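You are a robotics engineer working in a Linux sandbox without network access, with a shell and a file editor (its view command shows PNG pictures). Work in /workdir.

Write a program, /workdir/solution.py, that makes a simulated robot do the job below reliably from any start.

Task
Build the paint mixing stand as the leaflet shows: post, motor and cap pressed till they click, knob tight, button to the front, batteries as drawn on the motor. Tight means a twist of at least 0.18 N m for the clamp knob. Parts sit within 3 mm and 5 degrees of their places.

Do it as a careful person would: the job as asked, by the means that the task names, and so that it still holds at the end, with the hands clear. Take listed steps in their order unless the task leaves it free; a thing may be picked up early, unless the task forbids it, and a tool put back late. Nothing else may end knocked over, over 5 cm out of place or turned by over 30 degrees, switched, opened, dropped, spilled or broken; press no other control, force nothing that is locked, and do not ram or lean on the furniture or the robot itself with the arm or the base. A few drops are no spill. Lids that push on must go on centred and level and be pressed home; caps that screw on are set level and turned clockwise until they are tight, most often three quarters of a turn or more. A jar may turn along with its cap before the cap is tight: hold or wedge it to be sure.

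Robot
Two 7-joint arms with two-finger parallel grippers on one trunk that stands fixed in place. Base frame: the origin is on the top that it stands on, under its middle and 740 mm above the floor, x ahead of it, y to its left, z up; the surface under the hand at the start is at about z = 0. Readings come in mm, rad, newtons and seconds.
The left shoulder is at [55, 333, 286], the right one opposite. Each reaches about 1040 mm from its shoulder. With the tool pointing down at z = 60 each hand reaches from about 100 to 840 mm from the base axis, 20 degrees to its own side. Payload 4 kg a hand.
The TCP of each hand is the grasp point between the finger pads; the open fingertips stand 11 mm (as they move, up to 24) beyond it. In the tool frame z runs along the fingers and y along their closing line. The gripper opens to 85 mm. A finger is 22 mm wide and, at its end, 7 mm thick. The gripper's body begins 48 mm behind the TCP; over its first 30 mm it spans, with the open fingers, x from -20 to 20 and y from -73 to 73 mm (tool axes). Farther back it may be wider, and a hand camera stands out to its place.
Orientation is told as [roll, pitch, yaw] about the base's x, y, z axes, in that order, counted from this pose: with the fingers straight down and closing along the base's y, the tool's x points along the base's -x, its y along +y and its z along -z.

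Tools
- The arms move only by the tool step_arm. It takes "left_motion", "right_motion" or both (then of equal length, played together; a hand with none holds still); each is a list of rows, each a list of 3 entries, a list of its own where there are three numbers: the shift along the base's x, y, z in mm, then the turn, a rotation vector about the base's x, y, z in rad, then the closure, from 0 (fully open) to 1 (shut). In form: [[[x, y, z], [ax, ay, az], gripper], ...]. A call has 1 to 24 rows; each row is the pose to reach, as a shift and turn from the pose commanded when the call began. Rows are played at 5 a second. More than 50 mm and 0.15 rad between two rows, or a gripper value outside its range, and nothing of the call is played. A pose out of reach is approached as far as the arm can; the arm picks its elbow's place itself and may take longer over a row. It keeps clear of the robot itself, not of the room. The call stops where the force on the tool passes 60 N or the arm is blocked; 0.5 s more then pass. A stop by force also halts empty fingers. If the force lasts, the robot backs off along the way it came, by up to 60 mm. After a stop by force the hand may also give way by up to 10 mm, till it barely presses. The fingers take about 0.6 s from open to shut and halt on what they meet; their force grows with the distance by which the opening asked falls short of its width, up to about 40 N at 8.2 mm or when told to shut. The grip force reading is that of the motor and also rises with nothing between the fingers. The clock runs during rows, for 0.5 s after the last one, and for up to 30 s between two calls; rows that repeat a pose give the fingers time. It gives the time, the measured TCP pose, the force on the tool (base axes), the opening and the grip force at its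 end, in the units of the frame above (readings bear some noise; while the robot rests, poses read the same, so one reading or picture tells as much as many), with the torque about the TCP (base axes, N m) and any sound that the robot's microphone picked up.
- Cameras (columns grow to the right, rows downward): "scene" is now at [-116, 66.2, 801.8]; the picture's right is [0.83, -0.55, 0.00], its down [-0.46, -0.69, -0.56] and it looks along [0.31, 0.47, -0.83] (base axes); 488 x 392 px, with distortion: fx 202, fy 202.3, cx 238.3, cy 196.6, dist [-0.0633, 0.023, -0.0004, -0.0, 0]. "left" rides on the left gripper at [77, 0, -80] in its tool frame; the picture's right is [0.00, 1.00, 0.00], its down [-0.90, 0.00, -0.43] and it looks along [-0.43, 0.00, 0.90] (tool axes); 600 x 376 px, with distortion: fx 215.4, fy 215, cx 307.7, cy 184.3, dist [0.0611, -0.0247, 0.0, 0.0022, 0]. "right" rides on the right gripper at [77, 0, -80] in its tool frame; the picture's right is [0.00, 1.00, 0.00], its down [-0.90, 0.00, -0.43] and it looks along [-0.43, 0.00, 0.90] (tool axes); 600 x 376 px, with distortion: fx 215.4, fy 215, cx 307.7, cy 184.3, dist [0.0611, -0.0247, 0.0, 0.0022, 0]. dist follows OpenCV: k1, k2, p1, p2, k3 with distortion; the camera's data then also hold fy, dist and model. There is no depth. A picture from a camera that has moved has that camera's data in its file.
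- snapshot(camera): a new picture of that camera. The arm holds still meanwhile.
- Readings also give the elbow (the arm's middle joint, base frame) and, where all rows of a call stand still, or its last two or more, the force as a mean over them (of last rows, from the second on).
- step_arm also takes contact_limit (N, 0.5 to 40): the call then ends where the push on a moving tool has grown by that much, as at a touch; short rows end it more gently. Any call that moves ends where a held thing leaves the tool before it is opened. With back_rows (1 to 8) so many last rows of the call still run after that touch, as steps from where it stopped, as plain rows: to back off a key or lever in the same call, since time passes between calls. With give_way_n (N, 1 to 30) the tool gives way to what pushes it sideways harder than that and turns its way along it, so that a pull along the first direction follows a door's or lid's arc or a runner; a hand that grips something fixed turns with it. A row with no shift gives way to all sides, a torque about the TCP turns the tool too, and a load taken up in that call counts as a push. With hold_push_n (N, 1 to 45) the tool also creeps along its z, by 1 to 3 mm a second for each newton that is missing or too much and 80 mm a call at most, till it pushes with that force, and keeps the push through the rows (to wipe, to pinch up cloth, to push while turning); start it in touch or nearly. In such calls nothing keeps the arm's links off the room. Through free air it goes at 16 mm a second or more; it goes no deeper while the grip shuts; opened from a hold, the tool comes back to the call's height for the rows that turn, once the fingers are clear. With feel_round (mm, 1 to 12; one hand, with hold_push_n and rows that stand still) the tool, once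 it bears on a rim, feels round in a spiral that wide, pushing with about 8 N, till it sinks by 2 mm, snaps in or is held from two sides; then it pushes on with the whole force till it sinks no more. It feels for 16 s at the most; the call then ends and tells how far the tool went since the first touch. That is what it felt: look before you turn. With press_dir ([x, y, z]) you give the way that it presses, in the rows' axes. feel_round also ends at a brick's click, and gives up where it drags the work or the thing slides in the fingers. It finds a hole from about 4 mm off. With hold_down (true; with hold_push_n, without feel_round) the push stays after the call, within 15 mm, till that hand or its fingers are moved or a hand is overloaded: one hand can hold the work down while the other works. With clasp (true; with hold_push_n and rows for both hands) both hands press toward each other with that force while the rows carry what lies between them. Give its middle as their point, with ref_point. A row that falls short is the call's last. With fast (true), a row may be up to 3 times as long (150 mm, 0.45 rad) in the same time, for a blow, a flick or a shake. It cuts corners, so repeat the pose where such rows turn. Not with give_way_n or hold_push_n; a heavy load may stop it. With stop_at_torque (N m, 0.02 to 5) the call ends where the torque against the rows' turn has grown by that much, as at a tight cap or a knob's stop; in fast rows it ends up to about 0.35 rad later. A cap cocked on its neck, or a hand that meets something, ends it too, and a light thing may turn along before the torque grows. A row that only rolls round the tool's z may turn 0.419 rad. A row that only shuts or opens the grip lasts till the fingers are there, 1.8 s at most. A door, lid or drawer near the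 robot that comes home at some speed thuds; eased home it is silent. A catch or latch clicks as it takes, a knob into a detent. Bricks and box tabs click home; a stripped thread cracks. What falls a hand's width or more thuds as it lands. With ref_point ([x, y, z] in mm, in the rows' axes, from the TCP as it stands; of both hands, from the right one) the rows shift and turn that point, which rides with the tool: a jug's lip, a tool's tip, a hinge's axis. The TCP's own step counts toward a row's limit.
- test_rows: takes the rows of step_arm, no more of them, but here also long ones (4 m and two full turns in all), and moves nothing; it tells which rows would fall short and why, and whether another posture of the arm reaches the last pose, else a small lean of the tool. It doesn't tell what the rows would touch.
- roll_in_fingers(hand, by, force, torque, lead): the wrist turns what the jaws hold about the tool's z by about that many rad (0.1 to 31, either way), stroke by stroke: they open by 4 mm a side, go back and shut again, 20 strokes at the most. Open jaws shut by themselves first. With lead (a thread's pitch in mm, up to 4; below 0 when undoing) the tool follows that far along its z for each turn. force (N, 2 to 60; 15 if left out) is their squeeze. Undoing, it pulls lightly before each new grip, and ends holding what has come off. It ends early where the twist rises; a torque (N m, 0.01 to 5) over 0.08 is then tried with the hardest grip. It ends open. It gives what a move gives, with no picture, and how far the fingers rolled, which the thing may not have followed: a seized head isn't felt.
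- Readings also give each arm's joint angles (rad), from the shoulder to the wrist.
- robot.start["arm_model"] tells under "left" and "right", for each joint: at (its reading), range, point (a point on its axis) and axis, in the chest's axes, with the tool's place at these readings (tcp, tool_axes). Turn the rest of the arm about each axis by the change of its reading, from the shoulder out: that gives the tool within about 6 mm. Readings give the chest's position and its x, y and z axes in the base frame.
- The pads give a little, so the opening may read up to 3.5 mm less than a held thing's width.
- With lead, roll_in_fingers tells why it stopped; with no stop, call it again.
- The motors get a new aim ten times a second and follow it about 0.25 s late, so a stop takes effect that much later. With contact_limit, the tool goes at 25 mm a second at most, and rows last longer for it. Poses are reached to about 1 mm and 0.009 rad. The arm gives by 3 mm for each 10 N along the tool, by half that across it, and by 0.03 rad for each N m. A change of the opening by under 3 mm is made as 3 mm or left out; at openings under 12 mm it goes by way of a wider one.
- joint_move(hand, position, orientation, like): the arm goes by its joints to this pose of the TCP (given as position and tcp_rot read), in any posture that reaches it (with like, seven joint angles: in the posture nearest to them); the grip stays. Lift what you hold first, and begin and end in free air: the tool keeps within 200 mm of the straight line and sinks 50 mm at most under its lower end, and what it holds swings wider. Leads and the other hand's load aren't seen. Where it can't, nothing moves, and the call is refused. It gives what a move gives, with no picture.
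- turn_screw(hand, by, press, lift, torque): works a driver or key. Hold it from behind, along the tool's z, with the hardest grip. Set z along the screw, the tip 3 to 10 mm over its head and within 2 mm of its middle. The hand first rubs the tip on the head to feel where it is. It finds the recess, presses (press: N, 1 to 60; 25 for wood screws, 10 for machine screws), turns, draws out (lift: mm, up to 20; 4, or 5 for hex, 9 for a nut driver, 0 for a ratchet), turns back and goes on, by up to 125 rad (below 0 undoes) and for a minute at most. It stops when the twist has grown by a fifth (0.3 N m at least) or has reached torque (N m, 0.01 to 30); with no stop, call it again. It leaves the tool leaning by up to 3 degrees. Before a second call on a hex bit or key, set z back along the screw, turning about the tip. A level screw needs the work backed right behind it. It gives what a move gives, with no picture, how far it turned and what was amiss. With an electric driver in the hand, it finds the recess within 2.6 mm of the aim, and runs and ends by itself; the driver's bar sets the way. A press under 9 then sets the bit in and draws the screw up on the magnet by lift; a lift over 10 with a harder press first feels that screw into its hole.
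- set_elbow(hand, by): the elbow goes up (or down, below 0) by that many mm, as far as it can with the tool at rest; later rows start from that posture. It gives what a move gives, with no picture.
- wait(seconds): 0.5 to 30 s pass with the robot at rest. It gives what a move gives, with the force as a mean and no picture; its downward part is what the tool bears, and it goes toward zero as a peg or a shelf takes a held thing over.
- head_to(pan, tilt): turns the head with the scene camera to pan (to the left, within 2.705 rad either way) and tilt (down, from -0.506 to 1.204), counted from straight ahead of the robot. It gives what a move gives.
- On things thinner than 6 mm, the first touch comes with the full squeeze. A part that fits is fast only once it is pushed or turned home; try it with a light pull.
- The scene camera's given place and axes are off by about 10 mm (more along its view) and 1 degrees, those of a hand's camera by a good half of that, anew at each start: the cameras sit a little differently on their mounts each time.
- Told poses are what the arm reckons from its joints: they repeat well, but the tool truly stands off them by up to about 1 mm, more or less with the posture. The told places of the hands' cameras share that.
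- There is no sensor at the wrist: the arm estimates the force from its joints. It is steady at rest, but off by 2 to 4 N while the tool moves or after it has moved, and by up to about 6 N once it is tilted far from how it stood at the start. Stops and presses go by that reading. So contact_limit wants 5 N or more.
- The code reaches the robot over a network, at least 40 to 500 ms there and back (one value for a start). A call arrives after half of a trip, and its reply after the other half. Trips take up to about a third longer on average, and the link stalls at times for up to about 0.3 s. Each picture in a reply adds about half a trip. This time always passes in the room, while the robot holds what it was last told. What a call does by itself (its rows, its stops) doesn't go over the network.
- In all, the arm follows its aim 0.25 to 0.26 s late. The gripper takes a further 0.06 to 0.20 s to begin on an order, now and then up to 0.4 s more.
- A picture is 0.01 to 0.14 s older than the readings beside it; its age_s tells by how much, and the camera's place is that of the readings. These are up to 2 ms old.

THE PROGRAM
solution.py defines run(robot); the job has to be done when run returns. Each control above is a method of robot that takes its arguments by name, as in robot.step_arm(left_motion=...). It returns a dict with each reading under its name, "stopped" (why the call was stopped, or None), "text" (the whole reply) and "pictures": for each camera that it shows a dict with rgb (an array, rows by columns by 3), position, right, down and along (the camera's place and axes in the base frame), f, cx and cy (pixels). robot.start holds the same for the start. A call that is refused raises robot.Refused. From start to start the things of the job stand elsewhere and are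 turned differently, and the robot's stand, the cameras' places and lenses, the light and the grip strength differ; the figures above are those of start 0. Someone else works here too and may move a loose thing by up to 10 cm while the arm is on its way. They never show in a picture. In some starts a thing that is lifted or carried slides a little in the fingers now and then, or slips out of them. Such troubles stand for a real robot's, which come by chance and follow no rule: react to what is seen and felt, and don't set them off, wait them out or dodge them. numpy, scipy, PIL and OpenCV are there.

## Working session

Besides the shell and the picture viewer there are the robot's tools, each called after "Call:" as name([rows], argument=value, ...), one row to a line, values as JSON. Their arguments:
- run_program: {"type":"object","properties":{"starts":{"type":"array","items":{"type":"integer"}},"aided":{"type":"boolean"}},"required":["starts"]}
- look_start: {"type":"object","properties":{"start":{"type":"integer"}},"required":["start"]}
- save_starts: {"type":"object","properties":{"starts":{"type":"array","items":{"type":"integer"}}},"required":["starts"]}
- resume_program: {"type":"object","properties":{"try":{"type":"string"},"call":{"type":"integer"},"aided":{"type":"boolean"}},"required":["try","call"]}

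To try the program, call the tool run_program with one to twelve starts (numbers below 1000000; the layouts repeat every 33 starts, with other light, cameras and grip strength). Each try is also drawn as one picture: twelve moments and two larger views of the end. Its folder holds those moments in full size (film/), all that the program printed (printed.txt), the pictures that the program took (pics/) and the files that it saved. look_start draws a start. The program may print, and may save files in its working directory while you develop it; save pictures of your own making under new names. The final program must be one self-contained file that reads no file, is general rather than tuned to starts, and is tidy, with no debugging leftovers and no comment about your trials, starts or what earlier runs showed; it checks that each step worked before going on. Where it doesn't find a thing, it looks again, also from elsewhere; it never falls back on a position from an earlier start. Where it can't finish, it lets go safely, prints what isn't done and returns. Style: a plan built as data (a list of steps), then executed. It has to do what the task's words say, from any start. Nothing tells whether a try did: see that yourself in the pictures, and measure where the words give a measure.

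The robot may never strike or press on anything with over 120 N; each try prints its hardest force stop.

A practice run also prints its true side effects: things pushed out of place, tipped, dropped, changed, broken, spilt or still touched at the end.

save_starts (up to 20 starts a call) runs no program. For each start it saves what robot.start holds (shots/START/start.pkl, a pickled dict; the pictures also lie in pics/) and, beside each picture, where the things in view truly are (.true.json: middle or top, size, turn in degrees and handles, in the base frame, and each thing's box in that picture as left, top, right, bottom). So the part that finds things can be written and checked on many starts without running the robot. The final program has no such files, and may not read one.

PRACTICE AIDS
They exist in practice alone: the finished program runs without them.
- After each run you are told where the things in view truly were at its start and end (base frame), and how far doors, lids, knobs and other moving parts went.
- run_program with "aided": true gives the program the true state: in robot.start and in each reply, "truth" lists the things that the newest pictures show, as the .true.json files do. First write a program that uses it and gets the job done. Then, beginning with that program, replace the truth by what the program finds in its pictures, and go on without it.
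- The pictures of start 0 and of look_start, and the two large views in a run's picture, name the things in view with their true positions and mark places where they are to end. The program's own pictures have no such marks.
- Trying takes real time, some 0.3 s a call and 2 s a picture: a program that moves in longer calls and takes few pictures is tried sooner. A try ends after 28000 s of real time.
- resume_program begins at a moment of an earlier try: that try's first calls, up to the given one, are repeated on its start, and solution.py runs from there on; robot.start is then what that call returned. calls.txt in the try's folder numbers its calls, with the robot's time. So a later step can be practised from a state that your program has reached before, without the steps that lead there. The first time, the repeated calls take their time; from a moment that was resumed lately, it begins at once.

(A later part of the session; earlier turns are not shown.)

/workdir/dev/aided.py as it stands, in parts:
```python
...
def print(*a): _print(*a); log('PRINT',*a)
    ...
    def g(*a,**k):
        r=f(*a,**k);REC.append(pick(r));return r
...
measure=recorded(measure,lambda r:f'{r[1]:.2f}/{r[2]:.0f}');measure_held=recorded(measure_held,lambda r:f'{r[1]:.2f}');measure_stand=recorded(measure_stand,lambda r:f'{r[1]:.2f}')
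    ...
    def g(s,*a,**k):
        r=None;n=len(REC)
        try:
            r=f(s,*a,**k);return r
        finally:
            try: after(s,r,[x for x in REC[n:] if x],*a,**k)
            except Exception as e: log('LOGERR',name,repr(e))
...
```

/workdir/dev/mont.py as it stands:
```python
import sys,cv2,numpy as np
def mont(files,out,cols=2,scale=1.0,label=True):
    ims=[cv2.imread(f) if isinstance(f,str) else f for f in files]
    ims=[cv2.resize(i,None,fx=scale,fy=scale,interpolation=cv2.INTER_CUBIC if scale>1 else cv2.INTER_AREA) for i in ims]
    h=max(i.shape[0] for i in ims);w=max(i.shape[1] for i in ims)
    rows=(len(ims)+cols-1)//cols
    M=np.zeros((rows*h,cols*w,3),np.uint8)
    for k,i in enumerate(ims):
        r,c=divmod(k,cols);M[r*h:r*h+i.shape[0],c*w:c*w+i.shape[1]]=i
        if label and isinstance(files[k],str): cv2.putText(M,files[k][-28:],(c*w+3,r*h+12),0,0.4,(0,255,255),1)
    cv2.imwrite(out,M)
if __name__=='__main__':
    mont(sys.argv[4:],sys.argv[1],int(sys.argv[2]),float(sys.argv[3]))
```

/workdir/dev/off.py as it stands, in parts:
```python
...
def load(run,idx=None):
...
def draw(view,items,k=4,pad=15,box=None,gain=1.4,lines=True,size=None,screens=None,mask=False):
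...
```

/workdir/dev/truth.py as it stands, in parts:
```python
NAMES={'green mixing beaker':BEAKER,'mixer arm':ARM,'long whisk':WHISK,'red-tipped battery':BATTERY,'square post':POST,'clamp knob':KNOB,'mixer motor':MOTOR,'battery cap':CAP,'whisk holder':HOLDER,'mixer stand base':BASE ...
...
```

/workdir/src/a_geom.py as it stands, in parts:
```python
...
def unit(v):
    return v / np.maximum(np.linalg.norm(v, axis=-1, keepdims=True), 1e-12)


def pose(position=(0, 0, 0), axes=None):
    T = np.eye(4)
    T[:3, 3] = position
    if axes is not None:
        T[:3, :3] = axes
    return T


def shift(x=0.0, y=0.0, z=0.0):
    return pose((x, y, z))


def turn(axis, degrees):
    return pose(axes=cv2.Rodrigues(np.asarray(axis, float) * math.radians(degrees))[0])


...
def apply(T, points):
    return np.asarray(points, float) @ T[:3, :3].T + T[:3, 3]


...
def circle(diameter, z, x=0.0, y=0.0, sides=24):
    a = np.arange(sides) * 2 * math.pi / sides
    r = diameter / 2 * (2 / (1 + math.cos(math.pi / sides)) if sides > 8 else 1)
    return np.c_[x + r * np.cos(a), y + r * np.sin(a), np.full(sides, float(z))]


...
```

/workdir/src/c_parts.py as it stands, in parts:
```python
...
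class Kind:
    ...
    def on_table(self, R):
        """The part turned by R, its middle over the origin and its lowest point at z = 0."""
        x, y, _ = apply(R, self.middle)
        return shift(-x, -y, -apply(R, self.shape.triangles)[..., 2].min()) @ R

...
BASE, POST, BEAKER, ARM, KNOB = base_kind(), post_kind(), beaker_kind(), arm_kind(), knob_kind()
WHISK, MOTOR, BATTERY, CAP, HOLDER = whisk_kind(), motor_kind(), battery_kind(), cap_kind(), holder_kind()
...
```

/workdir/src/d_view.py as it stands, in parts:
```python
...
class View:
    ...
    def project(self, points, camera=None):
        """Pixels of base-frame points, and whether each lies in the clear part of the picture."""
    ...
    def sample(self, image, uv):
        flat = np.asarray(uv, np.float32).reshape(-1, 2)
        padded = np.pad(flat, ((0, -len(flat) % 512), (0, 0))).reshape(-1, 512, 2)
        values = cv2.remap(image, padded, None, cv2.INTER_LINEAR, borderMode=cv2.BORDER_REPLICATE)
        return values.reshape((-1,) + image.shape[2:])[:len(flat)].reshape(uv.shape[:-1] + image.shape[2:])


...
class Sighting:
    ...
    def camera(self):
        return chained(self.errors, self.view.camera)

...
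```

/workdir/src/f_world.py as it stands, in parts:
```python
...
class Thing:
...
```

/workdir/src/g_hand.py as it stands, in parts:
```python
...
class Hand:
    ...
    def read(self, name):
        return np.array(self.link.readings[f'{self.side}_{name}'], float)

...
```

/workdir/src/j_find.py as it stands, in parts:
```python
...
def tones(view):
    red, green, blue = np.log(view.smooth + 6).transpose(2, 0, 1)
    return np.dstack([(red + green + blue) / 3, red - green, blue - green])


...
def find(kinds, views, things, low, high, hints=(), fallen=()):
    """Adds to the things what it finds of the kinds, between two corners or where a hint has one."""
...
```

```bash
cd /workdir && cat > dev/r10.py <<'E'
exec(open('dev/off.py').read())
ims=[]
def flipped(T): return T@shift(z=24)@turn(X,180)
for run,n,kind,T in [('019_start13',23,CAP,shift(208.5,-67,0)@turn(Z,113)@CAP.rests[1]),('019_start13',86,CAP,shift(238,-77,0)@turn(Z,144)@CAP.rests[1]),('019_start1',84,WHISK,None),('019_start1',50,KNOB,None),('019_start1',75,MOTOR,None)]:
    V=load(run,[n+4,n+5])
    t=Thing(kind,T) if T is not None else [t for t in V[0].things if t.kind is kind][0]
    t.pose,s,c=measure(t,V,[],on_table(3,5),(5,3,2,2));print(s,c)
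    if kind is CAP: print('flipped',measure(Thing(CAP,flipped(t.pose)),V,[],on_table(3,5),(5,3,2,2))[1:])
    for v in V:
        for lines in (False,True): ims.append(draw(v,[(kind.shape,t.pose)],size=230,lines=lines,gain=1.6,pad=8))
mont(ims,'dev/m.png',4)
E
python dev/r10.py
```

```text
0.5960599837862951 126.51499144777526
flipped (np.float64(0.6919797018072897), np.float64(94.3713169251792))
0.5695333376807551 159.25740029697124
flipped (np.float64(0.5887715138703462), np.float64(102.01035915442027))Traceback (most recent call last):
  File "/workdir/dev/r10.py", line 6, in <module>
    t=Thing(kind,T) if T is not None else [t for t in V[0].things if t.kind is kind][0]
                                          ~~~~~~~~~~~~~~~~~~~~~~~~~~~~~~~~~~~~~~~~~~^^^
IndexError: list index out of range
```

View /workdir/dev/m.png

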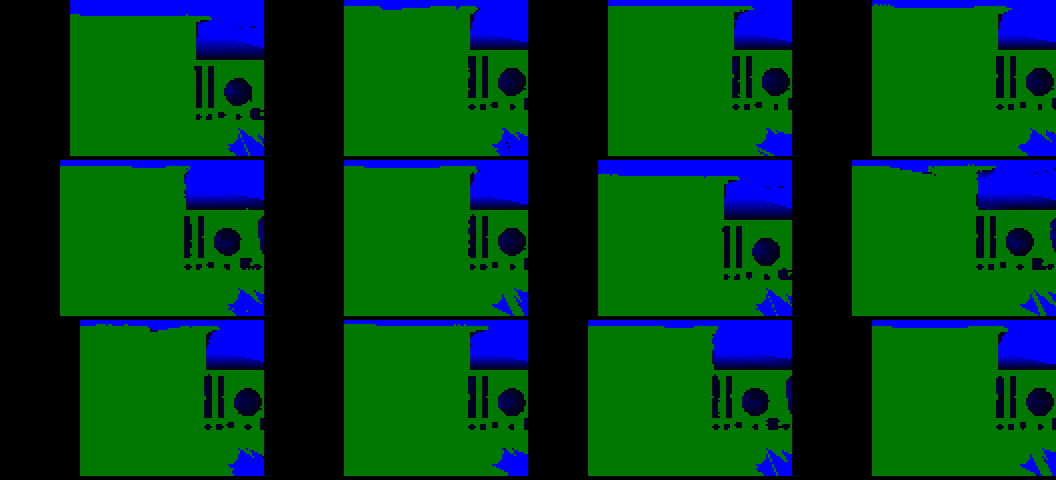

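```bash
cd /workdir && python - <<'E'
s=open('dev/r10.py').read()
s=s.replace("t=Thing(kind,T) if T is not None else [t for t in V[0].things if t.kind is kind][0]","""t=Thing(kind,T)
    if T is None:
        c=np.array([x for x in V[0].truth if NAMES.get(x['name']) is kind][0]['centre'][:2]);F=[x for x in V[0].things if x.kind is not kind];find([kind],load(run,range(n,n+6)),F,c-100,c+100,[],{kind});t=F[-1]""")
open('dev/r10.py','w').write(s)
E
python dev/r10.py
```

```text
0.5960599837862951 126.51499144777526
flipped (np.float64(0.6919797018072897), np.float64(94.3713169251792))
0.5695333376807551 159.25740029697124
flipped (np.float64(0.5887715138703462), np.float64(102.01035915442027))
0.726914475379845 113.91256447208656
0.0 0.0
0.43603333550782003 188.40652579028824
```

View /workdir/dev/m.png

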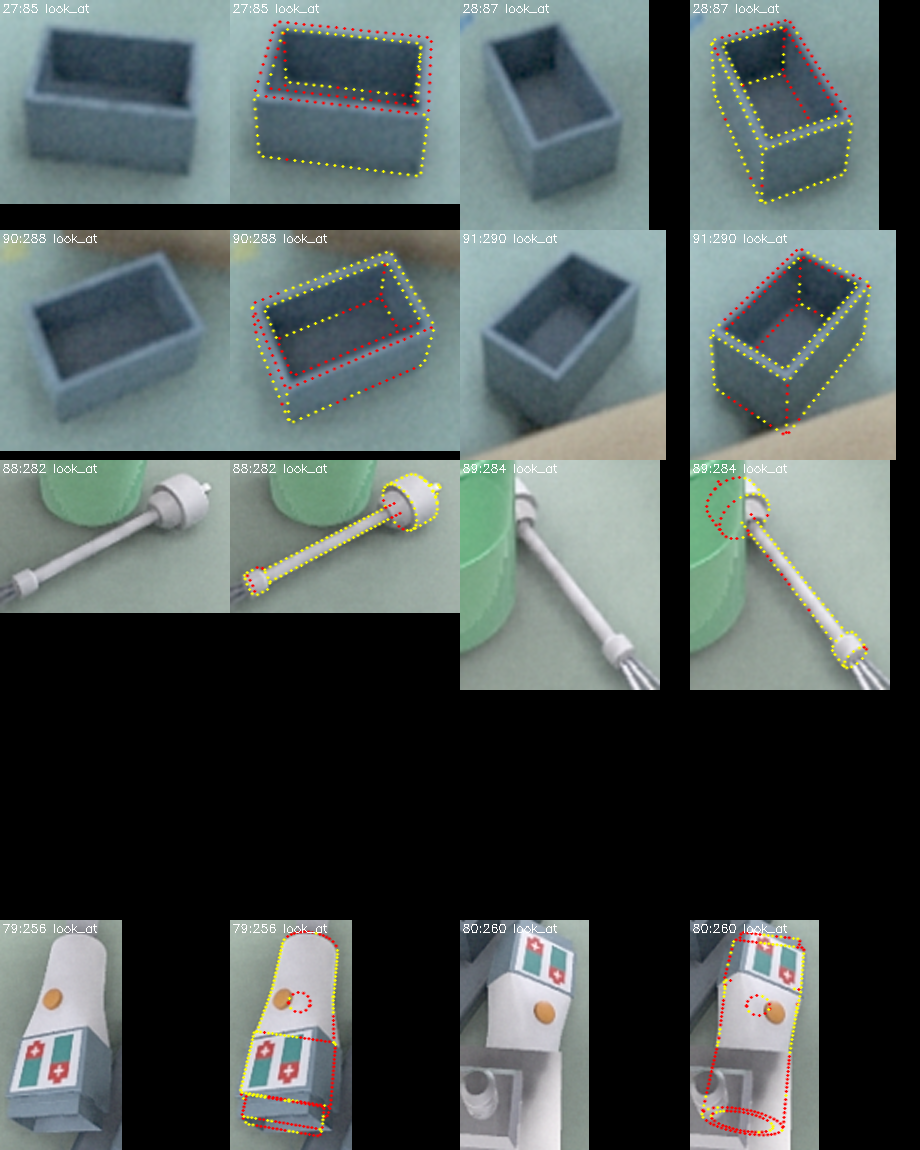

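```bash
cd /workdir && cat > dev/r11.py <<'E'
exec(open('dev/off.py').read())
C=[('019_start1',23,(231,-58),57,0),('019_start1',41,(143,-43),15,2),('019_start1',93,(282,-74),156,2),('019_start13',23,(208.5,-67),113,1),('019_start13',86,(238,-77),144,1),('019_start22',80,(79,-92),133,2),('019_start28',23,(167,-64),85,0),('019_start28',41,(191,-31),86,0),('019_start28',88,(204,12),None,3)]
faces={'open':(-Z,X,Y),'top':(Z,X,Y),'s+':(Y,X,Z),'s-':(-Y,X,Z),'e+':(X,Y,Z),'e-':(-X,Y,Z)};half=np.array([21,12.8,12]);g=np.array([(a,b) for a in np.linspace(-.6,.6,5) for b in np.linspace(-.55,.55,5)])
for run,n,xy,yaw,r in C:
    V=load(run,range(n,n+6));t=Thing(CAP,shift(*xy)@turn(Z,yaw or 0)@CAP.rests[r])
    if yaw is None:
        F=[x for x in V[0].things if x.kind is not CAP];find([CAP],V,F,np.array(xy)-60,np.array(xy)+60,[],{CAP});t=F[-1]
    t.pose=measure(t,V,[],on_table(3,5),(5,3,2,2))[0];out=[]
    for name,(nrm,a,b) in faces.items():
        P=apply(t.pose,12*Z+(nrm+g[:,:1]*a+g[:,1:]*b)*half);N=t.pose[:3,:3]@nrm;vals=[]
        for v in V:
            c=N@unit(v.camera[:3,3]-P.mean(0));uv,seen=v.project(P)
            if c>0.3 and seen.all():
                ring=t.middle*[1,1,0]+circle(90,0,sides=40);u2,s2=v.project(ring);tn=tones(v)[...,0]
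                vals.append(np.median(v.sample(tn,uv))-np.median(v.sample(tn,u2[s2])))
        if vals: out.append(f"{name}{'^' if N[2]>.9 else ''} {np.mean(vals):.2f}({len(vals)})")
    print(run[4:],n,*out)
E
python dev/r11.py
```

```text
start1 23 top^ -0.10(6) s+ -0.55(2) s- -0.83(3)
start1 41 open -1.30(1) top -0.74(1) s+^ -0.12(6) e+ -0.81(2)
start1 93 open -0.63(1) top -1.35(3) s+^ -0.15(6) e+ -0.48(2)
start13 23 open^ -1.20(6) s+ -0.87(3) e+ -0.66(2) e- -0.80(1)
start13 86 open^ -1.15(6) s+ -1.08(1) s- -0.63(2) e+ -0.66(2) e- -1.03(1)
start22 80 top -0.76(1) s+^ -0.05(6) e- -0.84(2)
start28 23 top^ -0.12(6) s+ -0.40(1) s- -0.83(3) e+ -0.79(3) e- -0.69(1)
start28 41 top^ -0.11(6) s+ -0.63(2) s- -0.84(2) e+ -0.82(2)
start28 88 open -1.61(2) top -0.57(3) s+ 0.03(1) s- -0.58(2) e-^ -0.06(6)
```

```bash
cd /workdir && wc -l src/*.py && cat src/m_bench.py
```

```text
   259 src/a_geom.py
    56 src/b_body.py
   213 src/c_parts.py
   213 src/d_view.py
    94 src/e_kin.py
   109 src/f_world.py
   135 src/g_hand.py
   350 src/h_plan.py
    82 src/i_see.py
   261 src/j_find.py
    46 src/k_eyes.py
   319 src/m_bench.py
   128 src/n_fitting.py
   225 src/y_job.py
  2490 total
# ----------------------------------------------------------------------------
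# At the bench: getting about, keeping track of things, carrying them
# ----------------------------------------------------------------------------

KIT = [BASE, HOLDER, ARM, MOTOR, BEAKER, POST, CAP, KNOB, WHISK, BATTERY, BATTERY]
SWEEP = {'right': [(515, -150, 180), (515, 70, 180), (300, -130, 90), (150, -50, 180), (230, -130, 0), (230, 110, 0)],
         'left': [(100, 560, 270), (130, 580, 200), (515, 540, 180), (515, 300, 180), (170, 130, 200), (330, 380, 90),
                  (330, 300, 270), (230, 560, 330)]}
SWEEP_HEIGHT, SWEEP_TURNS = 320, (0, 35, -35)
SEARCH_RANGE = 220.0
GRASP_SIGMA, SLIP_SIGMA = (1.2, 0.4, 0.9, 0.4, 2.5, 0.8), (6, 0.6, 6, 0.8, 12, 1.5)
LEAST_SUPPORT = 0.36


class Bench:
    def __init__(self, robot):
        self.link = Link(robot)
        self.hands = [Hand(self.link, 'left'), Hand(self.link, 'right')]
        self.eyes = Eyes(self.link, self.hands)
        self.world = World([], Clutter.unknown())
        self.astray, self.fallen = [], set()
        self.alarms = collections.Counter()

    # Getting about

    def other(self, hand):
        return self.hands[1 - self.hands.index(hand)]

    def reach(self, hand):
        return Reach(hand, self.other(hand), self.world.without(hand.load and hand.load.thing))

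    def park(self, hand):
        goal = hand.chain.forward(parked(hand)[None])[0][0]
        if gap(hand.tool, goal)[0] > 30:
            other = self.other(hand)
            self.go_by(Reach(hand, other, self.world, other.joints), goal, FULL_OPENING)

    def travel(self, hand, goal, opening=None):
        self.park(self.other(hand))
        self.go_by(self.reach(hand), goal, hand.asked if opening is None else opening)

    def go_by(self, reach, goal, opening):
        hand = reach.hand
        load = hand.load and (hand.load.thing.kind, hand.load.grasp)
        widest = max(opening, hand.opening)
        self.straighten(reach, widest, load)
        legs = reach.path(hand.aim, goal, widest, load, hand.joints[6], least=3)
        if legs is None:
            raise Setback(f'the {hand.side} hand has no clear path')
        pace = 0.5 if load and load[0].level else 1.0
        if opening != hand.asked:
            expect_free(hand.follow(legs[:1], pace))
            hand.asked, legs = opening, legs[1:]
        expect_free(hand.follow(legs, pace))
        self.straighten(reach, widest, load)
        if gap(hand.tool, goal)[0] > 3 or gap(hand.tool, goal)[1] > 1.5:
            expect_free(hand.go(goal, 0.5))
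        if gap(hand.tool, goal)[0] > 8:
            raise Setback(f'the {hand.side} hand fell short')

    @staticmethod
    def straighten(reach, opening, load):
        """Brings the arm back into its usual posture where it has drifted from it and there is room to."""
        hand = reach.hand
        q = hand.chain.postures(hand.aim[None])[0][0]
        if abs(hand.joints[2]) < 0.45 or hand.chain.slack(q[None])[0] < 0 or (load and load[0].level):
            return
        way = np.linspace(hand.joints, q, 16)
        if reach.room(hand.chain.forward(way)[0], way, opening, load, 30).min() > 25:
            turned = Rotation.from_matrix(hand.aim[:3, :3] @ TOOL_DOWN).as_euler('xyz')
            with contextlib.suppress(Setback):
                hand.command('joint_move', position=hand.aim[:3, 3].tolist(), orientation=turned.tolist(), like=q.tolist())

    # Looking

    def look_at(self, hand, point, distance, earlier=(), along=np.zeros(3)):
        """A picture of a point, from a side unlike those of the earlier views and along a wanted way; or None."""
        tools, sights = vantages(point, distance)
        reach = self.reach(hand)
        q, slack = reach.slack(tools)
        merit = np.where((slack > 0.2) & (reach.room(tools, q, FULL_OPENING, enough=25) > 20), 0.0, -np.inf)
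        merit += 4 * sights @ along - 0.08 * np.abs(q - hand.joints).max(1)
        for view in earlier:
            merit -= 0.25 / (0.1 + np.linalg.norm(sights - unit(point - view.camera[:3, 3]), axis=1))
            merit -= 0.3 * np.maximum(tools[:, :3, 1] @ view.camera[:3, 0], 0)
        for k in np.argsort(-merit)[:min(3, np.isfinite(merit).sum())]:
            if reach.path(hand.aim, tools[k], FULL_OPENING, None, hand.joints[6]):
                self.travel(hand, tools[k], FULL_OPENING)
                return self.eyes.snap(hand)
        return None

    def looks(self, point, distance, count, hands=None, along=np.zeros(3)):
        """Takes up to so many pictures of a point, one after the other, with the nearer hand where it can."""
        views = []
        for hand in hands or sorted(self.hands, key=lambda hand: np.linalg.norm(hand.tool[:3, 3] - point)):
            while len(views) < count and (view := self.look_at(hand, point, distance, views, along)):
                views.append(view)
                yield view

    def sweep(self, turned):
        """Pictures of the whole table from high above."""
        views = []
        for hand in self.hands[::-1]:
            for x, y, yaw in SWEEP[hand.side]:
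                with contextlib.suppress(Setback):
                    self.travel(hand, tool_pose((x, y, SWEEP_HEIGHT), yaw + turned), FULL_OPENING)
                    views.append(self.eyes.snap(hand))
        return views

    # Keeping track

    @property
    def base(self):
        return next((thing for thing in self.world.things if thing.kind is BASE), None)

    def loads(self):
        return [hand.load.thing for hand in self.hands if hand.load]

    def missing(self):
        present = collections.Counter(thing.kind for thing in self.world.things)
        return list((collections.Counter(KIT) - present).elements())

    def survey(self):
        """Finds the kit and all that stands round it, and calibrates the cameras on it."""
        things = self.world.things = []
        for turned in SWEEP_TURNS:
            views = self.sweep(turned)
            if len({view.side for view in views}) < len(self.hands):
                continue
            self.eyes.learn_table(views)
            if not self.base:
                find([BASE], views, things, (100, -300), (500, 640))
                if not self.base:
                    continue
                self.base.fitted = True
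                self.eyes.calibrate(views, things)
                find([LEAFLET], views, things, self.base.middle[:2] + (0, -400), self.base.middle[:2] + (450, 400))
            find(self.missing(), views, things, GRID_LOW, GRID_HIGH)
            self.eyes.calibrate(views, things)
            self.world.clutter = carve(views, things)
            if not self.missing():
                break
        if not self.base:
            raise Setback('the base is not to be seen')
        for hand in self.hands:
            with contextlib.suppress(Setback):
                views += self.looks(self.base.middle, 270, 3, [hand])
        self.eyes.calibrate(views, things)

    def lose(self, thing, why):
        """Notes that a thing has to be looked for; what is fitted is looked for by its base."""
        self.alarms[thing.kind] += 1
        self.astray.append(self.base if thing.fitted else thing)
        raise Setback(why)

    def search(self, hints):
        """Looks again for all that is astray: round where it was, then all over the table."""
        while self.astray:
            thing = self.astray[0]
            views = list(self.looks(np.r_[thing.middle[:2], min(thing.middle[2], 60)], 360, 4))
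            del self.astray[0]
            self.review(views, thing, hints)
        for turned in SWEEP_TURNS:
            if self.missing():
                views = self.sweep(turned)
                find(self.missing(), views, self.world.things, GRID_LOW, GRID_HIGH, hints, self.fallen)
                self.world.clutter = carve(views, self.world.things)

    def review(self, views, sought, hints):
        """Finds the sought thing in fresh views, and with it any other that they show to have moved."""
        things, centre = self.world.things, sought.middle[:2]
        low, high = centre - SEARCH_RANGE, centre + SEARCH_RANGE
        gone = [thing for thing in things if not thing.fitted and thing.kind in KIT
                and (thing is sought or bareness(thing, views, things) > 0.3)]
        things[:] = [thing for thing in things if thing not in gone]
        if sought is self.base:
            loose = [thing for thing in things if not thing.fitted]
            found = identify(BASE, [sought.pose] + Census(views, low, high).guesses(BASE, loose, 4), views, loose)
            move = found.pose @ inverse(sought.pose) if found else np.eye(4)
            for thing in things:
                thing.pose = move @ thing.pose if thing.fitted else thing.pose
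        find(self.missing(), views, things, low, high, gone + hints, self.fallen)

    def confirm(self, thing, view):
        """Measures a thing anew in a view; it is lost if it is not there."""
        things = self.world.things
        near, support, count = measure(thing, [view], things, on_table(1.5, 2), (5, 3, 2, 2))
        far, rival, _ = measure(thing, [view], things, on_table(8, 10), (20, 13, 8, 5, 3, 2))
        if count > 4:
            if rival > support + 0.12:
                near, support = far, rival
            moved = np.linalg.norm(apply(near, thing.kind.middle) - thing.middle)
            thing.pose = near
            if moved > 8 or support < LEAST_SUPPORT / (1 + self.alarms[thing.kind] / 2):
                self.lose(thing, f'the {thing.kind.name} is not where it was')

    def confirm_stand(self, views):
        """Measures the base and all that is fitted on it anew; it is lost if it is not there."""
        things = self.world.without(*self.loads()).things
        poses, support = measure_stand(self.base, views, things, on_table(1.5, 1), (8, 5, 3, 2, 2))
        if support < 0.5:
            far, rival = measure_stand(self.base, views, things, on_table(8, 6), (24, 16, 10, 6, 4, 2.5, 2))
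            if rival > support + 0.12:
                poses, support = far, rival
        if support < LEAST_SUPPORT / (1 + self.alarms[BASE] / 2):
            self.lose(self.base, 'the stand is not where it was')
        for thing, T in poses.items():
            thing.pose = T

    def watch(self, view):
        """Makes sure that no loose thing has left the place where a view should show it."""
        for thing in self.world.without(*self.loads()).things:
            if thing.kind in KIT and (thing is self.base or not thing.fitted) and self.alarms[thing.kind] < 2:
                if bareness(thing, [view], self.world.things) > 0.55:
                    self.lose(thing, f'the {thing.kind.name} has been moved')

    def weigh_up(self, hand):
        """Measures how the load lies in the fingers. Returns the picture taken, with the load blocked out."""
        view, load = self.eyes.snap(hand), hand.load
        thing, things = load.thing, self.world.things
        thing.pose = view.tool @ load.grasp
        if not hand.holding:
            raise Setback(f'the {thing.kind.name} has slipped out')
        tries = [(0.0, 0.0, GRASP_SIGMA, (5, 3, 2, 2)), (0.03, 3.0, GRASP_SIGMA, (5, 3, 2, 2)),
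                 (0.05, 6.0, GRASP_SIGMA, (5, 3, 2, 2)), (0.12, 0.0, SLIP_SIGMA, (24, 16, 10, 6, 4, 2.5, 2))]
        fits = []
        for doubt, sunk, sigma, reaches in tries:
            grasp, support = measure_held(thing, shift(*-sunk * view.tool[2, :3]) @ load.expected, view, things, sigma, reaches)
            fits.append((support - doubt, grasp))
        support, load.grasp = max(fits, key=lambda fit: fit[0])
        if support > fits[0][0] + 0.04:
            load.expected = load.grasp
        thing.pose = view.tool @ load.grasp
        view.block_out(thing.hulls())
        if support < 0.25 or abs(hand.opening - load.carry.grip.width) > 4:
            raise Setback(f'the {thing.kind.name} is not held as it should be')
        return view

    # Carrying

    def take(self, carry, thing):
        hand, grip = carry.hand, carry.grip
        thing.pose = carry.pick.tool @ inverse(grip.tool)
        way_in = inverse(carry.pick.tool) @ carry.pick.stand_off
        self.travel(hand, carry.pick.stand_off, carry.pick.opening)
        try:
            for share in (0.4, 0.0):
                view = self.eyes.snap(hand)
                self.watch(view)
                self.confirm(thing, view)
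                if hand.go(thing.pose @ grip.tool @ blend(np.eye(4), way_in, share), contact_limit=9):
                    self.lose(thing, f'the hand met something on its way to the {thing.kind.name}')
            hand.open_to(grip.width - thing.kind.squeeze)
            if abs(hand.opening - grip.width) > 4 or not hand.holding:
                self.lose(thing, f'the grip on the {thing.kind.name} reads {hand.opening:.1f} mm')
        except Setback:
            hand.open_to(carry.pick.opening)
            hand.go(carry.pick.stand_off, 0.5)
            raise
        height = height_to_clear(self.world.without(thing), thing.kind, thing.pose)
        hand.load = Load(thing, inverse(grip.tool), inverse(grip.tool), thing.pose, carry)
        expect_free(hand.go(raised(hand.aim, height), 0.5))
        self.weigh_up(hand)

    def bring_over(self, hand, goal):
        thing = hand.load.thing
        height = height_to_clear(self.world.without(thing), thing.kind, goal)
        self.travel(hand, raised(goal, height) @ inverse(hand.load.grasp))

    def release(self, hand, hold):
        hand.load = None
        hand.open_to(hold.opening)
        expect_free(hand.go(hand.aim @ inverse(hold.tool) @ hold.stand_off, 0.6))

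    def put_down(self, hand, goal, hold, checks=True):
        """Stands or lays the load at a goal, feeling for what is to bear it."""
        load = hand.load
        self.bring_over(hand, goal)
        with contextlib.nullcontext() if checks else contextlib.suppress(Setback):
            self.watch(self.weigh_up(hand))
        if hand.go(raised(goal, 6) @ inverse(load.grasp), 0.5, contact_limit=8) is None:
            hand.go(raised(goal, -1.5) @ inverse(load.grasp), 0.04, contact_limit=5)
        if not hand.holding:
            raise Setback(f'the {load.thing.kind.name} has slipped out')
        if (hand.tool @ load.grasp)[2, 3] > goal[2, 3] + 8 and checks:
            hand.go(raised(hand.aim, 25), 0.4)
            raise Setback(f'something is in the way of the {load.thing.kind.name}')
        load.thing.pose = goal
        self.release(hand, hold)
        self.confirm(load.thing, self.eyes.snap(hand))

    def set_aside(self, hand):
        """Puts the load back where it came from or, if the hand has no room there, on a free spot."""
        load, reach = hand.load, self.reach(hand)
        kind, spun = load.thing.kind, pose(axes=load.origin[:3, :3])
        rest = max(kind.rests, key=lambda rest: rest[2, :3] @ spun[2, :3])
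        goals = [load.origin @ spin for spin in kind.spins]
        goals += [shift(*spot) @ turn(Z, yaw) @ rest for spot in reach.world.free_spots(8) for yaw in range(0, 360, 30)]
        tools = np.array(goals) @ inverse(load.grasp)
        merit, approach = np.array([reach.rate(kind, goal, tool[None], np.array([load.carry.grip.width]))
                                    for goal, tool in zip(goals, tools)])[..., 0].T
        merit[:kind.symmetry] += 2
        merit[0] += 1
        best = int(np.argmax(merit))
        hold = hold_at(tools[best], load.carry.grip.width, int(approach[best]))
        self.put_down(hand, goals[best], hold, checks=False)

    def empty_hands(self):
        """Puts down what a hand still holds, and notes where what it has lost may lie."""
        for hand in self.hands:
            load = hand.load
            if load and hand.holding:
                self.set_aside(hand)
            elif load:
                hand.load, load.thing.pose = None, hand.tool @ load.grasp
                self.world.things.remove(load.thing)
                self.astray.append(load.thing)
                self.fallen.add(load.thing.kind)
                hand.open_to(load.carry.pick.opening)
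```

```bash
cd /workdir && cat src/n_fitting.py src/y_job.py
```

```text
# ----------------------------------------------------------------------------
# Fitting a held part
# ----------------------------------------------------------------------------

PECKS = [(0, 0), (0, 0)] + sorted(((0.55 * i, 0.55 * j) for i in range(-2, 3) for j in range(-2, 3) if i or j),
                                  key=lambda aside: math.hypot(*aside))
PUSHES = (8, 15, 25, 35, 45)
KNOB_TWIST, KNOB_PITCH = 0.33, 1.0


class Fitting:
    """The load of a hand on its way into the seat of a step."""

    def __init__(self, job, hand, step):
        self.job, self.hand, self.load, self.step = job, hand, hand.load, step
        self.spin = inverse(job.seat_of(step)) @ hand.load.carry.goal
        self.clicks = job.link.clicks

    @property
    def goal(self):
        return self.job.seat_of(self.step) @ self.spin

    @property
    def proud(self):
        """How far the part stands over its seat."""
        return (self.hand.tool @ self.load.grasp)[2, 3] - self.goal[2, 3]

    @property
    def clicked(self):
        return self.job.link.clicks > self.clicks

    def tool_at(self, height, aside=(0, 0)):
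        return raised(self.goal @ shift(*aside), height) @ inverse(self.load.grasp)

    def hold_on(self):
        if not self.hand.holding:
            raise Setback(f'the {self.step.name} has slipped out')

    def check_grasp(self):
        """Makes sure that the part, as it now lies in the fingers, can still be fitted."""
        askew = gap(self.load.grasp, inverse(self.load.carry.grip.tool))[1]
        tools = np.array([self.tool_at(height) for height in (0, self.step.entry, self.step.entry + 35)])
        if askew > self.step.askew or not self.job.reach(self.hand).allows(tools, self.hand.opening, room=-1.5):
            raise Setback(f'the {self.step.name} has shifted in the fingers')

    def aim(self):
        """Measures the seat from both sides of the part and from just over it."""
        job, hand, views = self.job, self.hand, []
        over = self.tool_at(self.step.entry + 35)
        expect_free(hand.go(over, 0.5))
        for side in (1, -1):
            for aside in (over @ shift(y=side * distance) for distance in (40, 22)):
                if job.reach(hand).allows(line(over, aside), hand.opening, (self.step.kind, self.load.grasp), 8):
                    expect_free(hand.go(aside, 0.5))
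                    views.append(job.weigh_up(hand))
                    break
        job.confirm_stand(views or [job.weigh_up(hand)])
        self.check_grasp()
        over, near = (self.tool_at(self.step.entry + height) for height in (35, 7))
        expect_free(hand.follow([line(hand.aim, over), line(over, near)], 0.5))
        job.confirm_stand(views + [job.weigh_up(hand)])
        self.check_grasp()

    def approach(self):
        self.check_grasp()
        self.job.bring_over(self.hand, self.goal)
        self.aim()
        self.clicks = self.job.link.clicks

    def enter(self):
        """Lowers the part till its seat guides it; where it meets a rim, it feels round or pecks for the way in."""
        hand, step = self.hand, self.step
        rim = step.entry
        for k, aside in enumerate(PECKS):
            expect_free(hand.go(self.tool_at(rim + 3, aside), 0.2))
            if k in (1, 10):
                self.aim()
                expect_free(hand.go(self.tool_at(rim + 3, aside), 0.2))
            for height, pace in ((min(rim, step.guided) - 1, 0.05), (-1.5, 0.07)):
                if hand.go(self.tool_at(height, aside), pace, contact_limit=6):
                    break
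            self.hold_on()
            if self.proud > step.guided:
                hand.press(12, 5, feel_round=3) if step.feel else hand.press(7, 5)
                self.hold_on()
            if self.proud <= step.guided or self.clicked:
                return
            rim = min(self.proud, step.entry + 2)
            if step.feel and k > 3:
                break
        raise Setback(f'the {step.name} does not find its way in')

    def press(self):
        """Pushes the part down to its seat, no harder than it takes."""
        for force in (force for force in PUSHES if force <= self.step.push):
            if self.proud > 1.2:
                self.hand.press(force, 8)
                self.hold_on()
        if self.proud > 2.8:
            raise Setback(f'the {self.step.name} stays {self.proud:.1f} mm over its seat')

    def click(self):
        """Pushes the part harder and harder till it is heard to snap in."""
        for force in PUSHES[1:]:
            if not self.clicked and self.proud > -4:
                self.hand.press(force, 10)
                self.hold_on()
        if not self.clicked:
            raise Setback(f'the {self.step.name} does not click')

    def tighten(self):
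        """Screws the part down till its twist is reached."""
        hand = self.hand
        hand.press(5, 8)
        self.hold_on()
        for _ in range(12):
            reply = hand.command('roll_in_fingers', by=8, force=20, torque=KNOB_TWIST, lead=KNOB_PITCH)
            hand.load, hand.asked = None, hand.opening
            if 'torque asked' in (reply['stopped'] or ''):
                return
            spin = turn(Z, math.degrees(rotation_between(self.tool_at(0), hand.tool)[2]))
            hand.go(raised(self.goal @ spin, max(self.proud, 0)) @ self.load.carry.grip.tool, 0.2)
        raise Setback(f'the {self.step.name} does not get tight')

    def back_out(self):
        """Lifts a part that could not be fitted clear of its seat."""
        if self.hand.load and self.hand.holding:
            self.hand.go(raised(self.hand.aim, max(self.step.entry + 25 - self.proud, 0)), 0.2)
# ----------------------------------------------------------------------------
# The job
# ----------------------------------------------------------------------------

@dataclass
class Step:
    """A part, its seat on an earlier part, and how it is made fast there.

    It can first meet a rim at entry mm over its seat, and is guided from guided mm down. It meets its seat at its
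    pivot, with some play. It may lie askew in the fingers by so many degrees. With feel it may be rubbed on a rim to
    find its way in. With drawn, its parent's label tells which way up it goes."""
    name: str
    kind: Kind
    parent: str
    seat: np.ndarray
    finish: Callable
    entry: float
    guided: float
    pivot: tuple = (0, 0, 0)
    play: tuple = (0.25, 0.25, 0.3, 0.4, 0.4, 0.5)
    askew: float = 15.0
    push: float = 45.0
    feel: bool = False
    drawn: bool = False


PLAN = [
    Step('post', POST, 'base', shift(-60, 0, 18), Fitting.click, entry=30, guided=25, pivot=(0, 0, 15)),
    Step('beaker', BEAKER, 'base', shift(40, 0, 18), Fitting.press, entry=8, guided=4, push=8,
         play=(1, 1, 0.3, 0.2, 0.2, 0.1)),
    Step('arm', ARM, 'post', shift(50.3, 0, 110), Fitting.press, entry=26, guided=12.5, push=15,
         pivot=(-50.3, 0, 0), play=(0.3, 0.3, 0.5, 1, 3, 1.5)),
    Step('knob', KNOB, 'post', shift(0, 0, 124.3), Fitting.tighten, entry=12, guided=8.5, askew=4),
    Step('whisk', WHISK, 'arm', shift(49.5, 0, -97.5), Fitting.press, entry=118, guided=8, push=15,
         pivot=(0, 0, 118), play=(1, 1, 0.5, 1, 1, 0.1)),
    Step('motor', MOTOR, 'arm', shift(49.5, 0, 14.3), Fitting.click, entry=30, guided=4, feel=True, askew=6,
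         play=(0.3, 0.3, 0.4, 0.6, 0.6, 1.5)),
    Step('left battery', BATTERY, 'motor', shift(-8.3, 0, 64.3), Fitting.press, entry=38, guided=28, push=35,
         pivot=(0, 0, 38), drawn=True),
    Step('right battery', BATTERY, 'motor', shift(8.3, 0, 64.3), Fitting.press, entry=38, guided=28, push=35,
         pivot=(0, 0, 38), drawn=True),
    Step('cap', CAP, 'motor', shift(0, 0, 93.5), Fitting.click, entry=21, guided=5.5, feel=True, askew=6),
]
ATTEMPTS = 8
LABEL_DEPTH, LABEL_ENDS = 13.0, (86.5, 73.5)


class Job(Bench):
    def __init__(self, robot):
        super().__init__(robot)
        self.built, self.ways_up = {}, {}
        self.shunned = set()

    def seat_of(self, step):
        if step.parent in self.built:
            parent = self.built[step.parent].pose
        else:
            parent = self.seat_of(next(earlier for earlier in PLAN if earlier.name == step.parent))
        pivot = shift(*step.pivot)
        return upright(parent @ step.seat @ pivot) @ inverse(pivot) @ self.ways_up.get(step.name, UPRIGHT)

    def remaining(self):
        return [step for step in PLAN if step.name not in self.built]

    def parts(self):
        """The loose thing for each remaining step that has one: of several, the one that is the right way up."""
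        parts = {}
        for step in self.remaining():
            loose = [thing for thing in self.world.things
                     if thing.kind is step.kind and not thing.fitted and thing not in parts.values()]
            if loose:
                parts[step.name] = max(loose, key=lambda thing: thing.pose[2, 2] * self.seat_of(step)[2, 2])
        return parts

    def world_at(self, step):
        """The world as it will be when a step's turn comes."""
        earlier, parts = self.remaining()[:[other.name for other in self.remaining()].index(step.name)], self.parts()
        return self.world.without(*(parts.get(other.name) for other in earlier)).plus(
            *(Thing(other.kind, self.seat_of(other), True) for other in earlier))

    # Reading the label

    def read_label(self, steps):
        """Reads from the label on their parent's front which way up the steps' parts go."""
        parent = self.built[steps[0].parent]
        patch = np.array([(x, 0, z) for x in (-1.5, 0, 1.5) for z in (-1, 0, 1)])
        ends = np.array([[patch + (step.seat[0, 3], -LABEL_DEPTH, z) for z in LABEL_ENDS] for step in steps])
        for view in self.looks(apply(parent.pose, ends).mean((0, 1, 2)), 150, 4, along=parent.pose[:3, 1]):
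            self.confirm_stand([view])
            uv, seen = view.project(apply(parent.pose, ends))
            upper, lower = view.sample(tones(view), uv)[..., 1].mean(2).T
            if seen.all() and np.abs(upper - lower).min() > 0.15:
                self.ways_up.update({step.name: UPRIGHT if redder > 0 else END_OVER_END
                                     for step, redder in zip(steps, upper - lower)})
                return
        raise Setback(f'the drawing on the front of the {parent.kind.name} cannot be read')

    # Fetching

    def move_early(self, step):
        """Moves a later step's part to where it can be fetched from when its turn comes. Returns whether it could."""
        thing = self.parts()[step.name]
        carries = plan_carries(self.hands, self.world, thing, self.seat_of(step), self.world_at(step))
        for carry in carries:
            self.take(carry, thing)
            self.put_down(carry.hand, carry.goal, carry.place)
        return bool(carries)

    def look_ahead(self):
        """Gets those parts out now that the growing stand would hem in."""
        for step in self.remaining()[1:]:
            thing = self.parts().get(step.name)
            if thing and not step.drawn and step.kind not in IN_HOLDER:
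                now, then = (ease_of_taking(self.hands, world, thing) for world in (self.world, self.world_at(step)))
                if then < min(now - 0.3, 1.2):
                    self.move_early(step)

    def make_room(self, step, thing):
        """Moves a loose part that keeps the hands from a thing. Returns whether there was one."""
        parts = self.parts()
        for later in self.remaining()[1:]:
            other = parts.get(later.name)
            if other and other.kind is not WHISK and np.linalg.norm(other.middle - thing.middle) < 200:
                if plan_carries(self.hands, self.world.without(other), thing, self.seat_of(step)) and self.move_early(later):
                    return True
        return False

    def fetch(self, step):
        """Gets the step's part into a hand, held so that it can be fitted. Returns that carry."""
        thing = self.parts().get(step.name)
        if thing is None:
            raise Setback(f'the {step.name} is not to be seen')
        for _ in range(6):
            carries = plan_carries(self.hands, self.world, thing, self.seat_of(step), shunned=self.shunned)
            if carries:
                carry = carries[0]
                if self.alarms[thing.kind]:
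                    self.shunned.add((carry.hand, carry.grip))
                self.take(carry, thing)
                self.shunned.clear()
                if len(carries) == 1:
                    return carry
                self.put_down(carry.hand, carry.goal, carry.place)
            elif self.shunned:
                self.shunned.clear()
            elif not self.make_room(step, thing):
                break
        self.lose(thing, f'there is no way to bring the {step.name} to its place')

    # Building

    def fit(self, step, carry):
        hand, thing = carry.hand, carry.hand.load.thing
        fitting = Fitting(self, hand, step)
        try:
            fitting.approach()
            fitting.enter()
            step.finish(fitting)
        except Setback:
            fitting.back_out()
            raise
        way_up = self.ways_up.get(step.name, UPRIGHT)
        thing.joint = Joint(self.built[step.parent], step.seat @ way_up, apply(inverse(way_up), step.pivot), step.play)
        thing.pose, thing.fitted, self.built[step.name] = self.seat_of(step), True, thing
        self.release(hand, carry.place)
        self.inspect(step, hand)

    def inspect(self, step, hand):
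        """Makes sure by eye that a part has stayed in its seat."""
        thing, views = self.built[step.name], []
        for view in itertools.chain([self.eyes.snap(hand)], self.looks(thing.middle, 220, 3)):
            views.append(view)
            if sits(thing, views, self.world.things):
                return
        del self.built[step.name]
        thing.fitted = False
        self.lose(thing, f'the {step.name} is not in its seat')

    def attempt(self, step):
        self.empty_hands()
        if step.name in self.built:
            return
        if self.astray:
            self.search([Thing(step.kind, self.seat_of(step))])
        if step.drawn and step.name not in self.ways_up:
            self.read_label([other for other in PLAN if other.drawn])
        self.look_ahead()
        self.fit(step, self.fetch(step))

    def perform(self, step):
        """Returns whether the step could be done."""
        for _ in range(ATTEMPTS):
            try:
                self.attempt(step)
                return True
            except Setback as setback:
                print(f'{step.name}: {setback}')
        return False

    def withdraw(self):
        """Puts down what is held and takes both hands out of the way."""
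        with contextlib.suppress(Setback):
            self.empty_hands()
        for hand in self.hands:
            with contextlib.suppress(Setback):
                if not hand.load:
                    self.park(hand)

    def build(self):
        try:
            self.survey()
            self.built['base'] = self.base
            for step in PLAN:
                if not self.perform(step):
                    break
        except Setback as setback:
            print(setback)
        self.withdraw()


def run(robot):
    job = Job(robot)
    job.build()
    undone = [step.name for step in job.remaining()]
    print('Not done: ' + ', '.join(undone) if undone else 'The paint mixing stand is built.')
```

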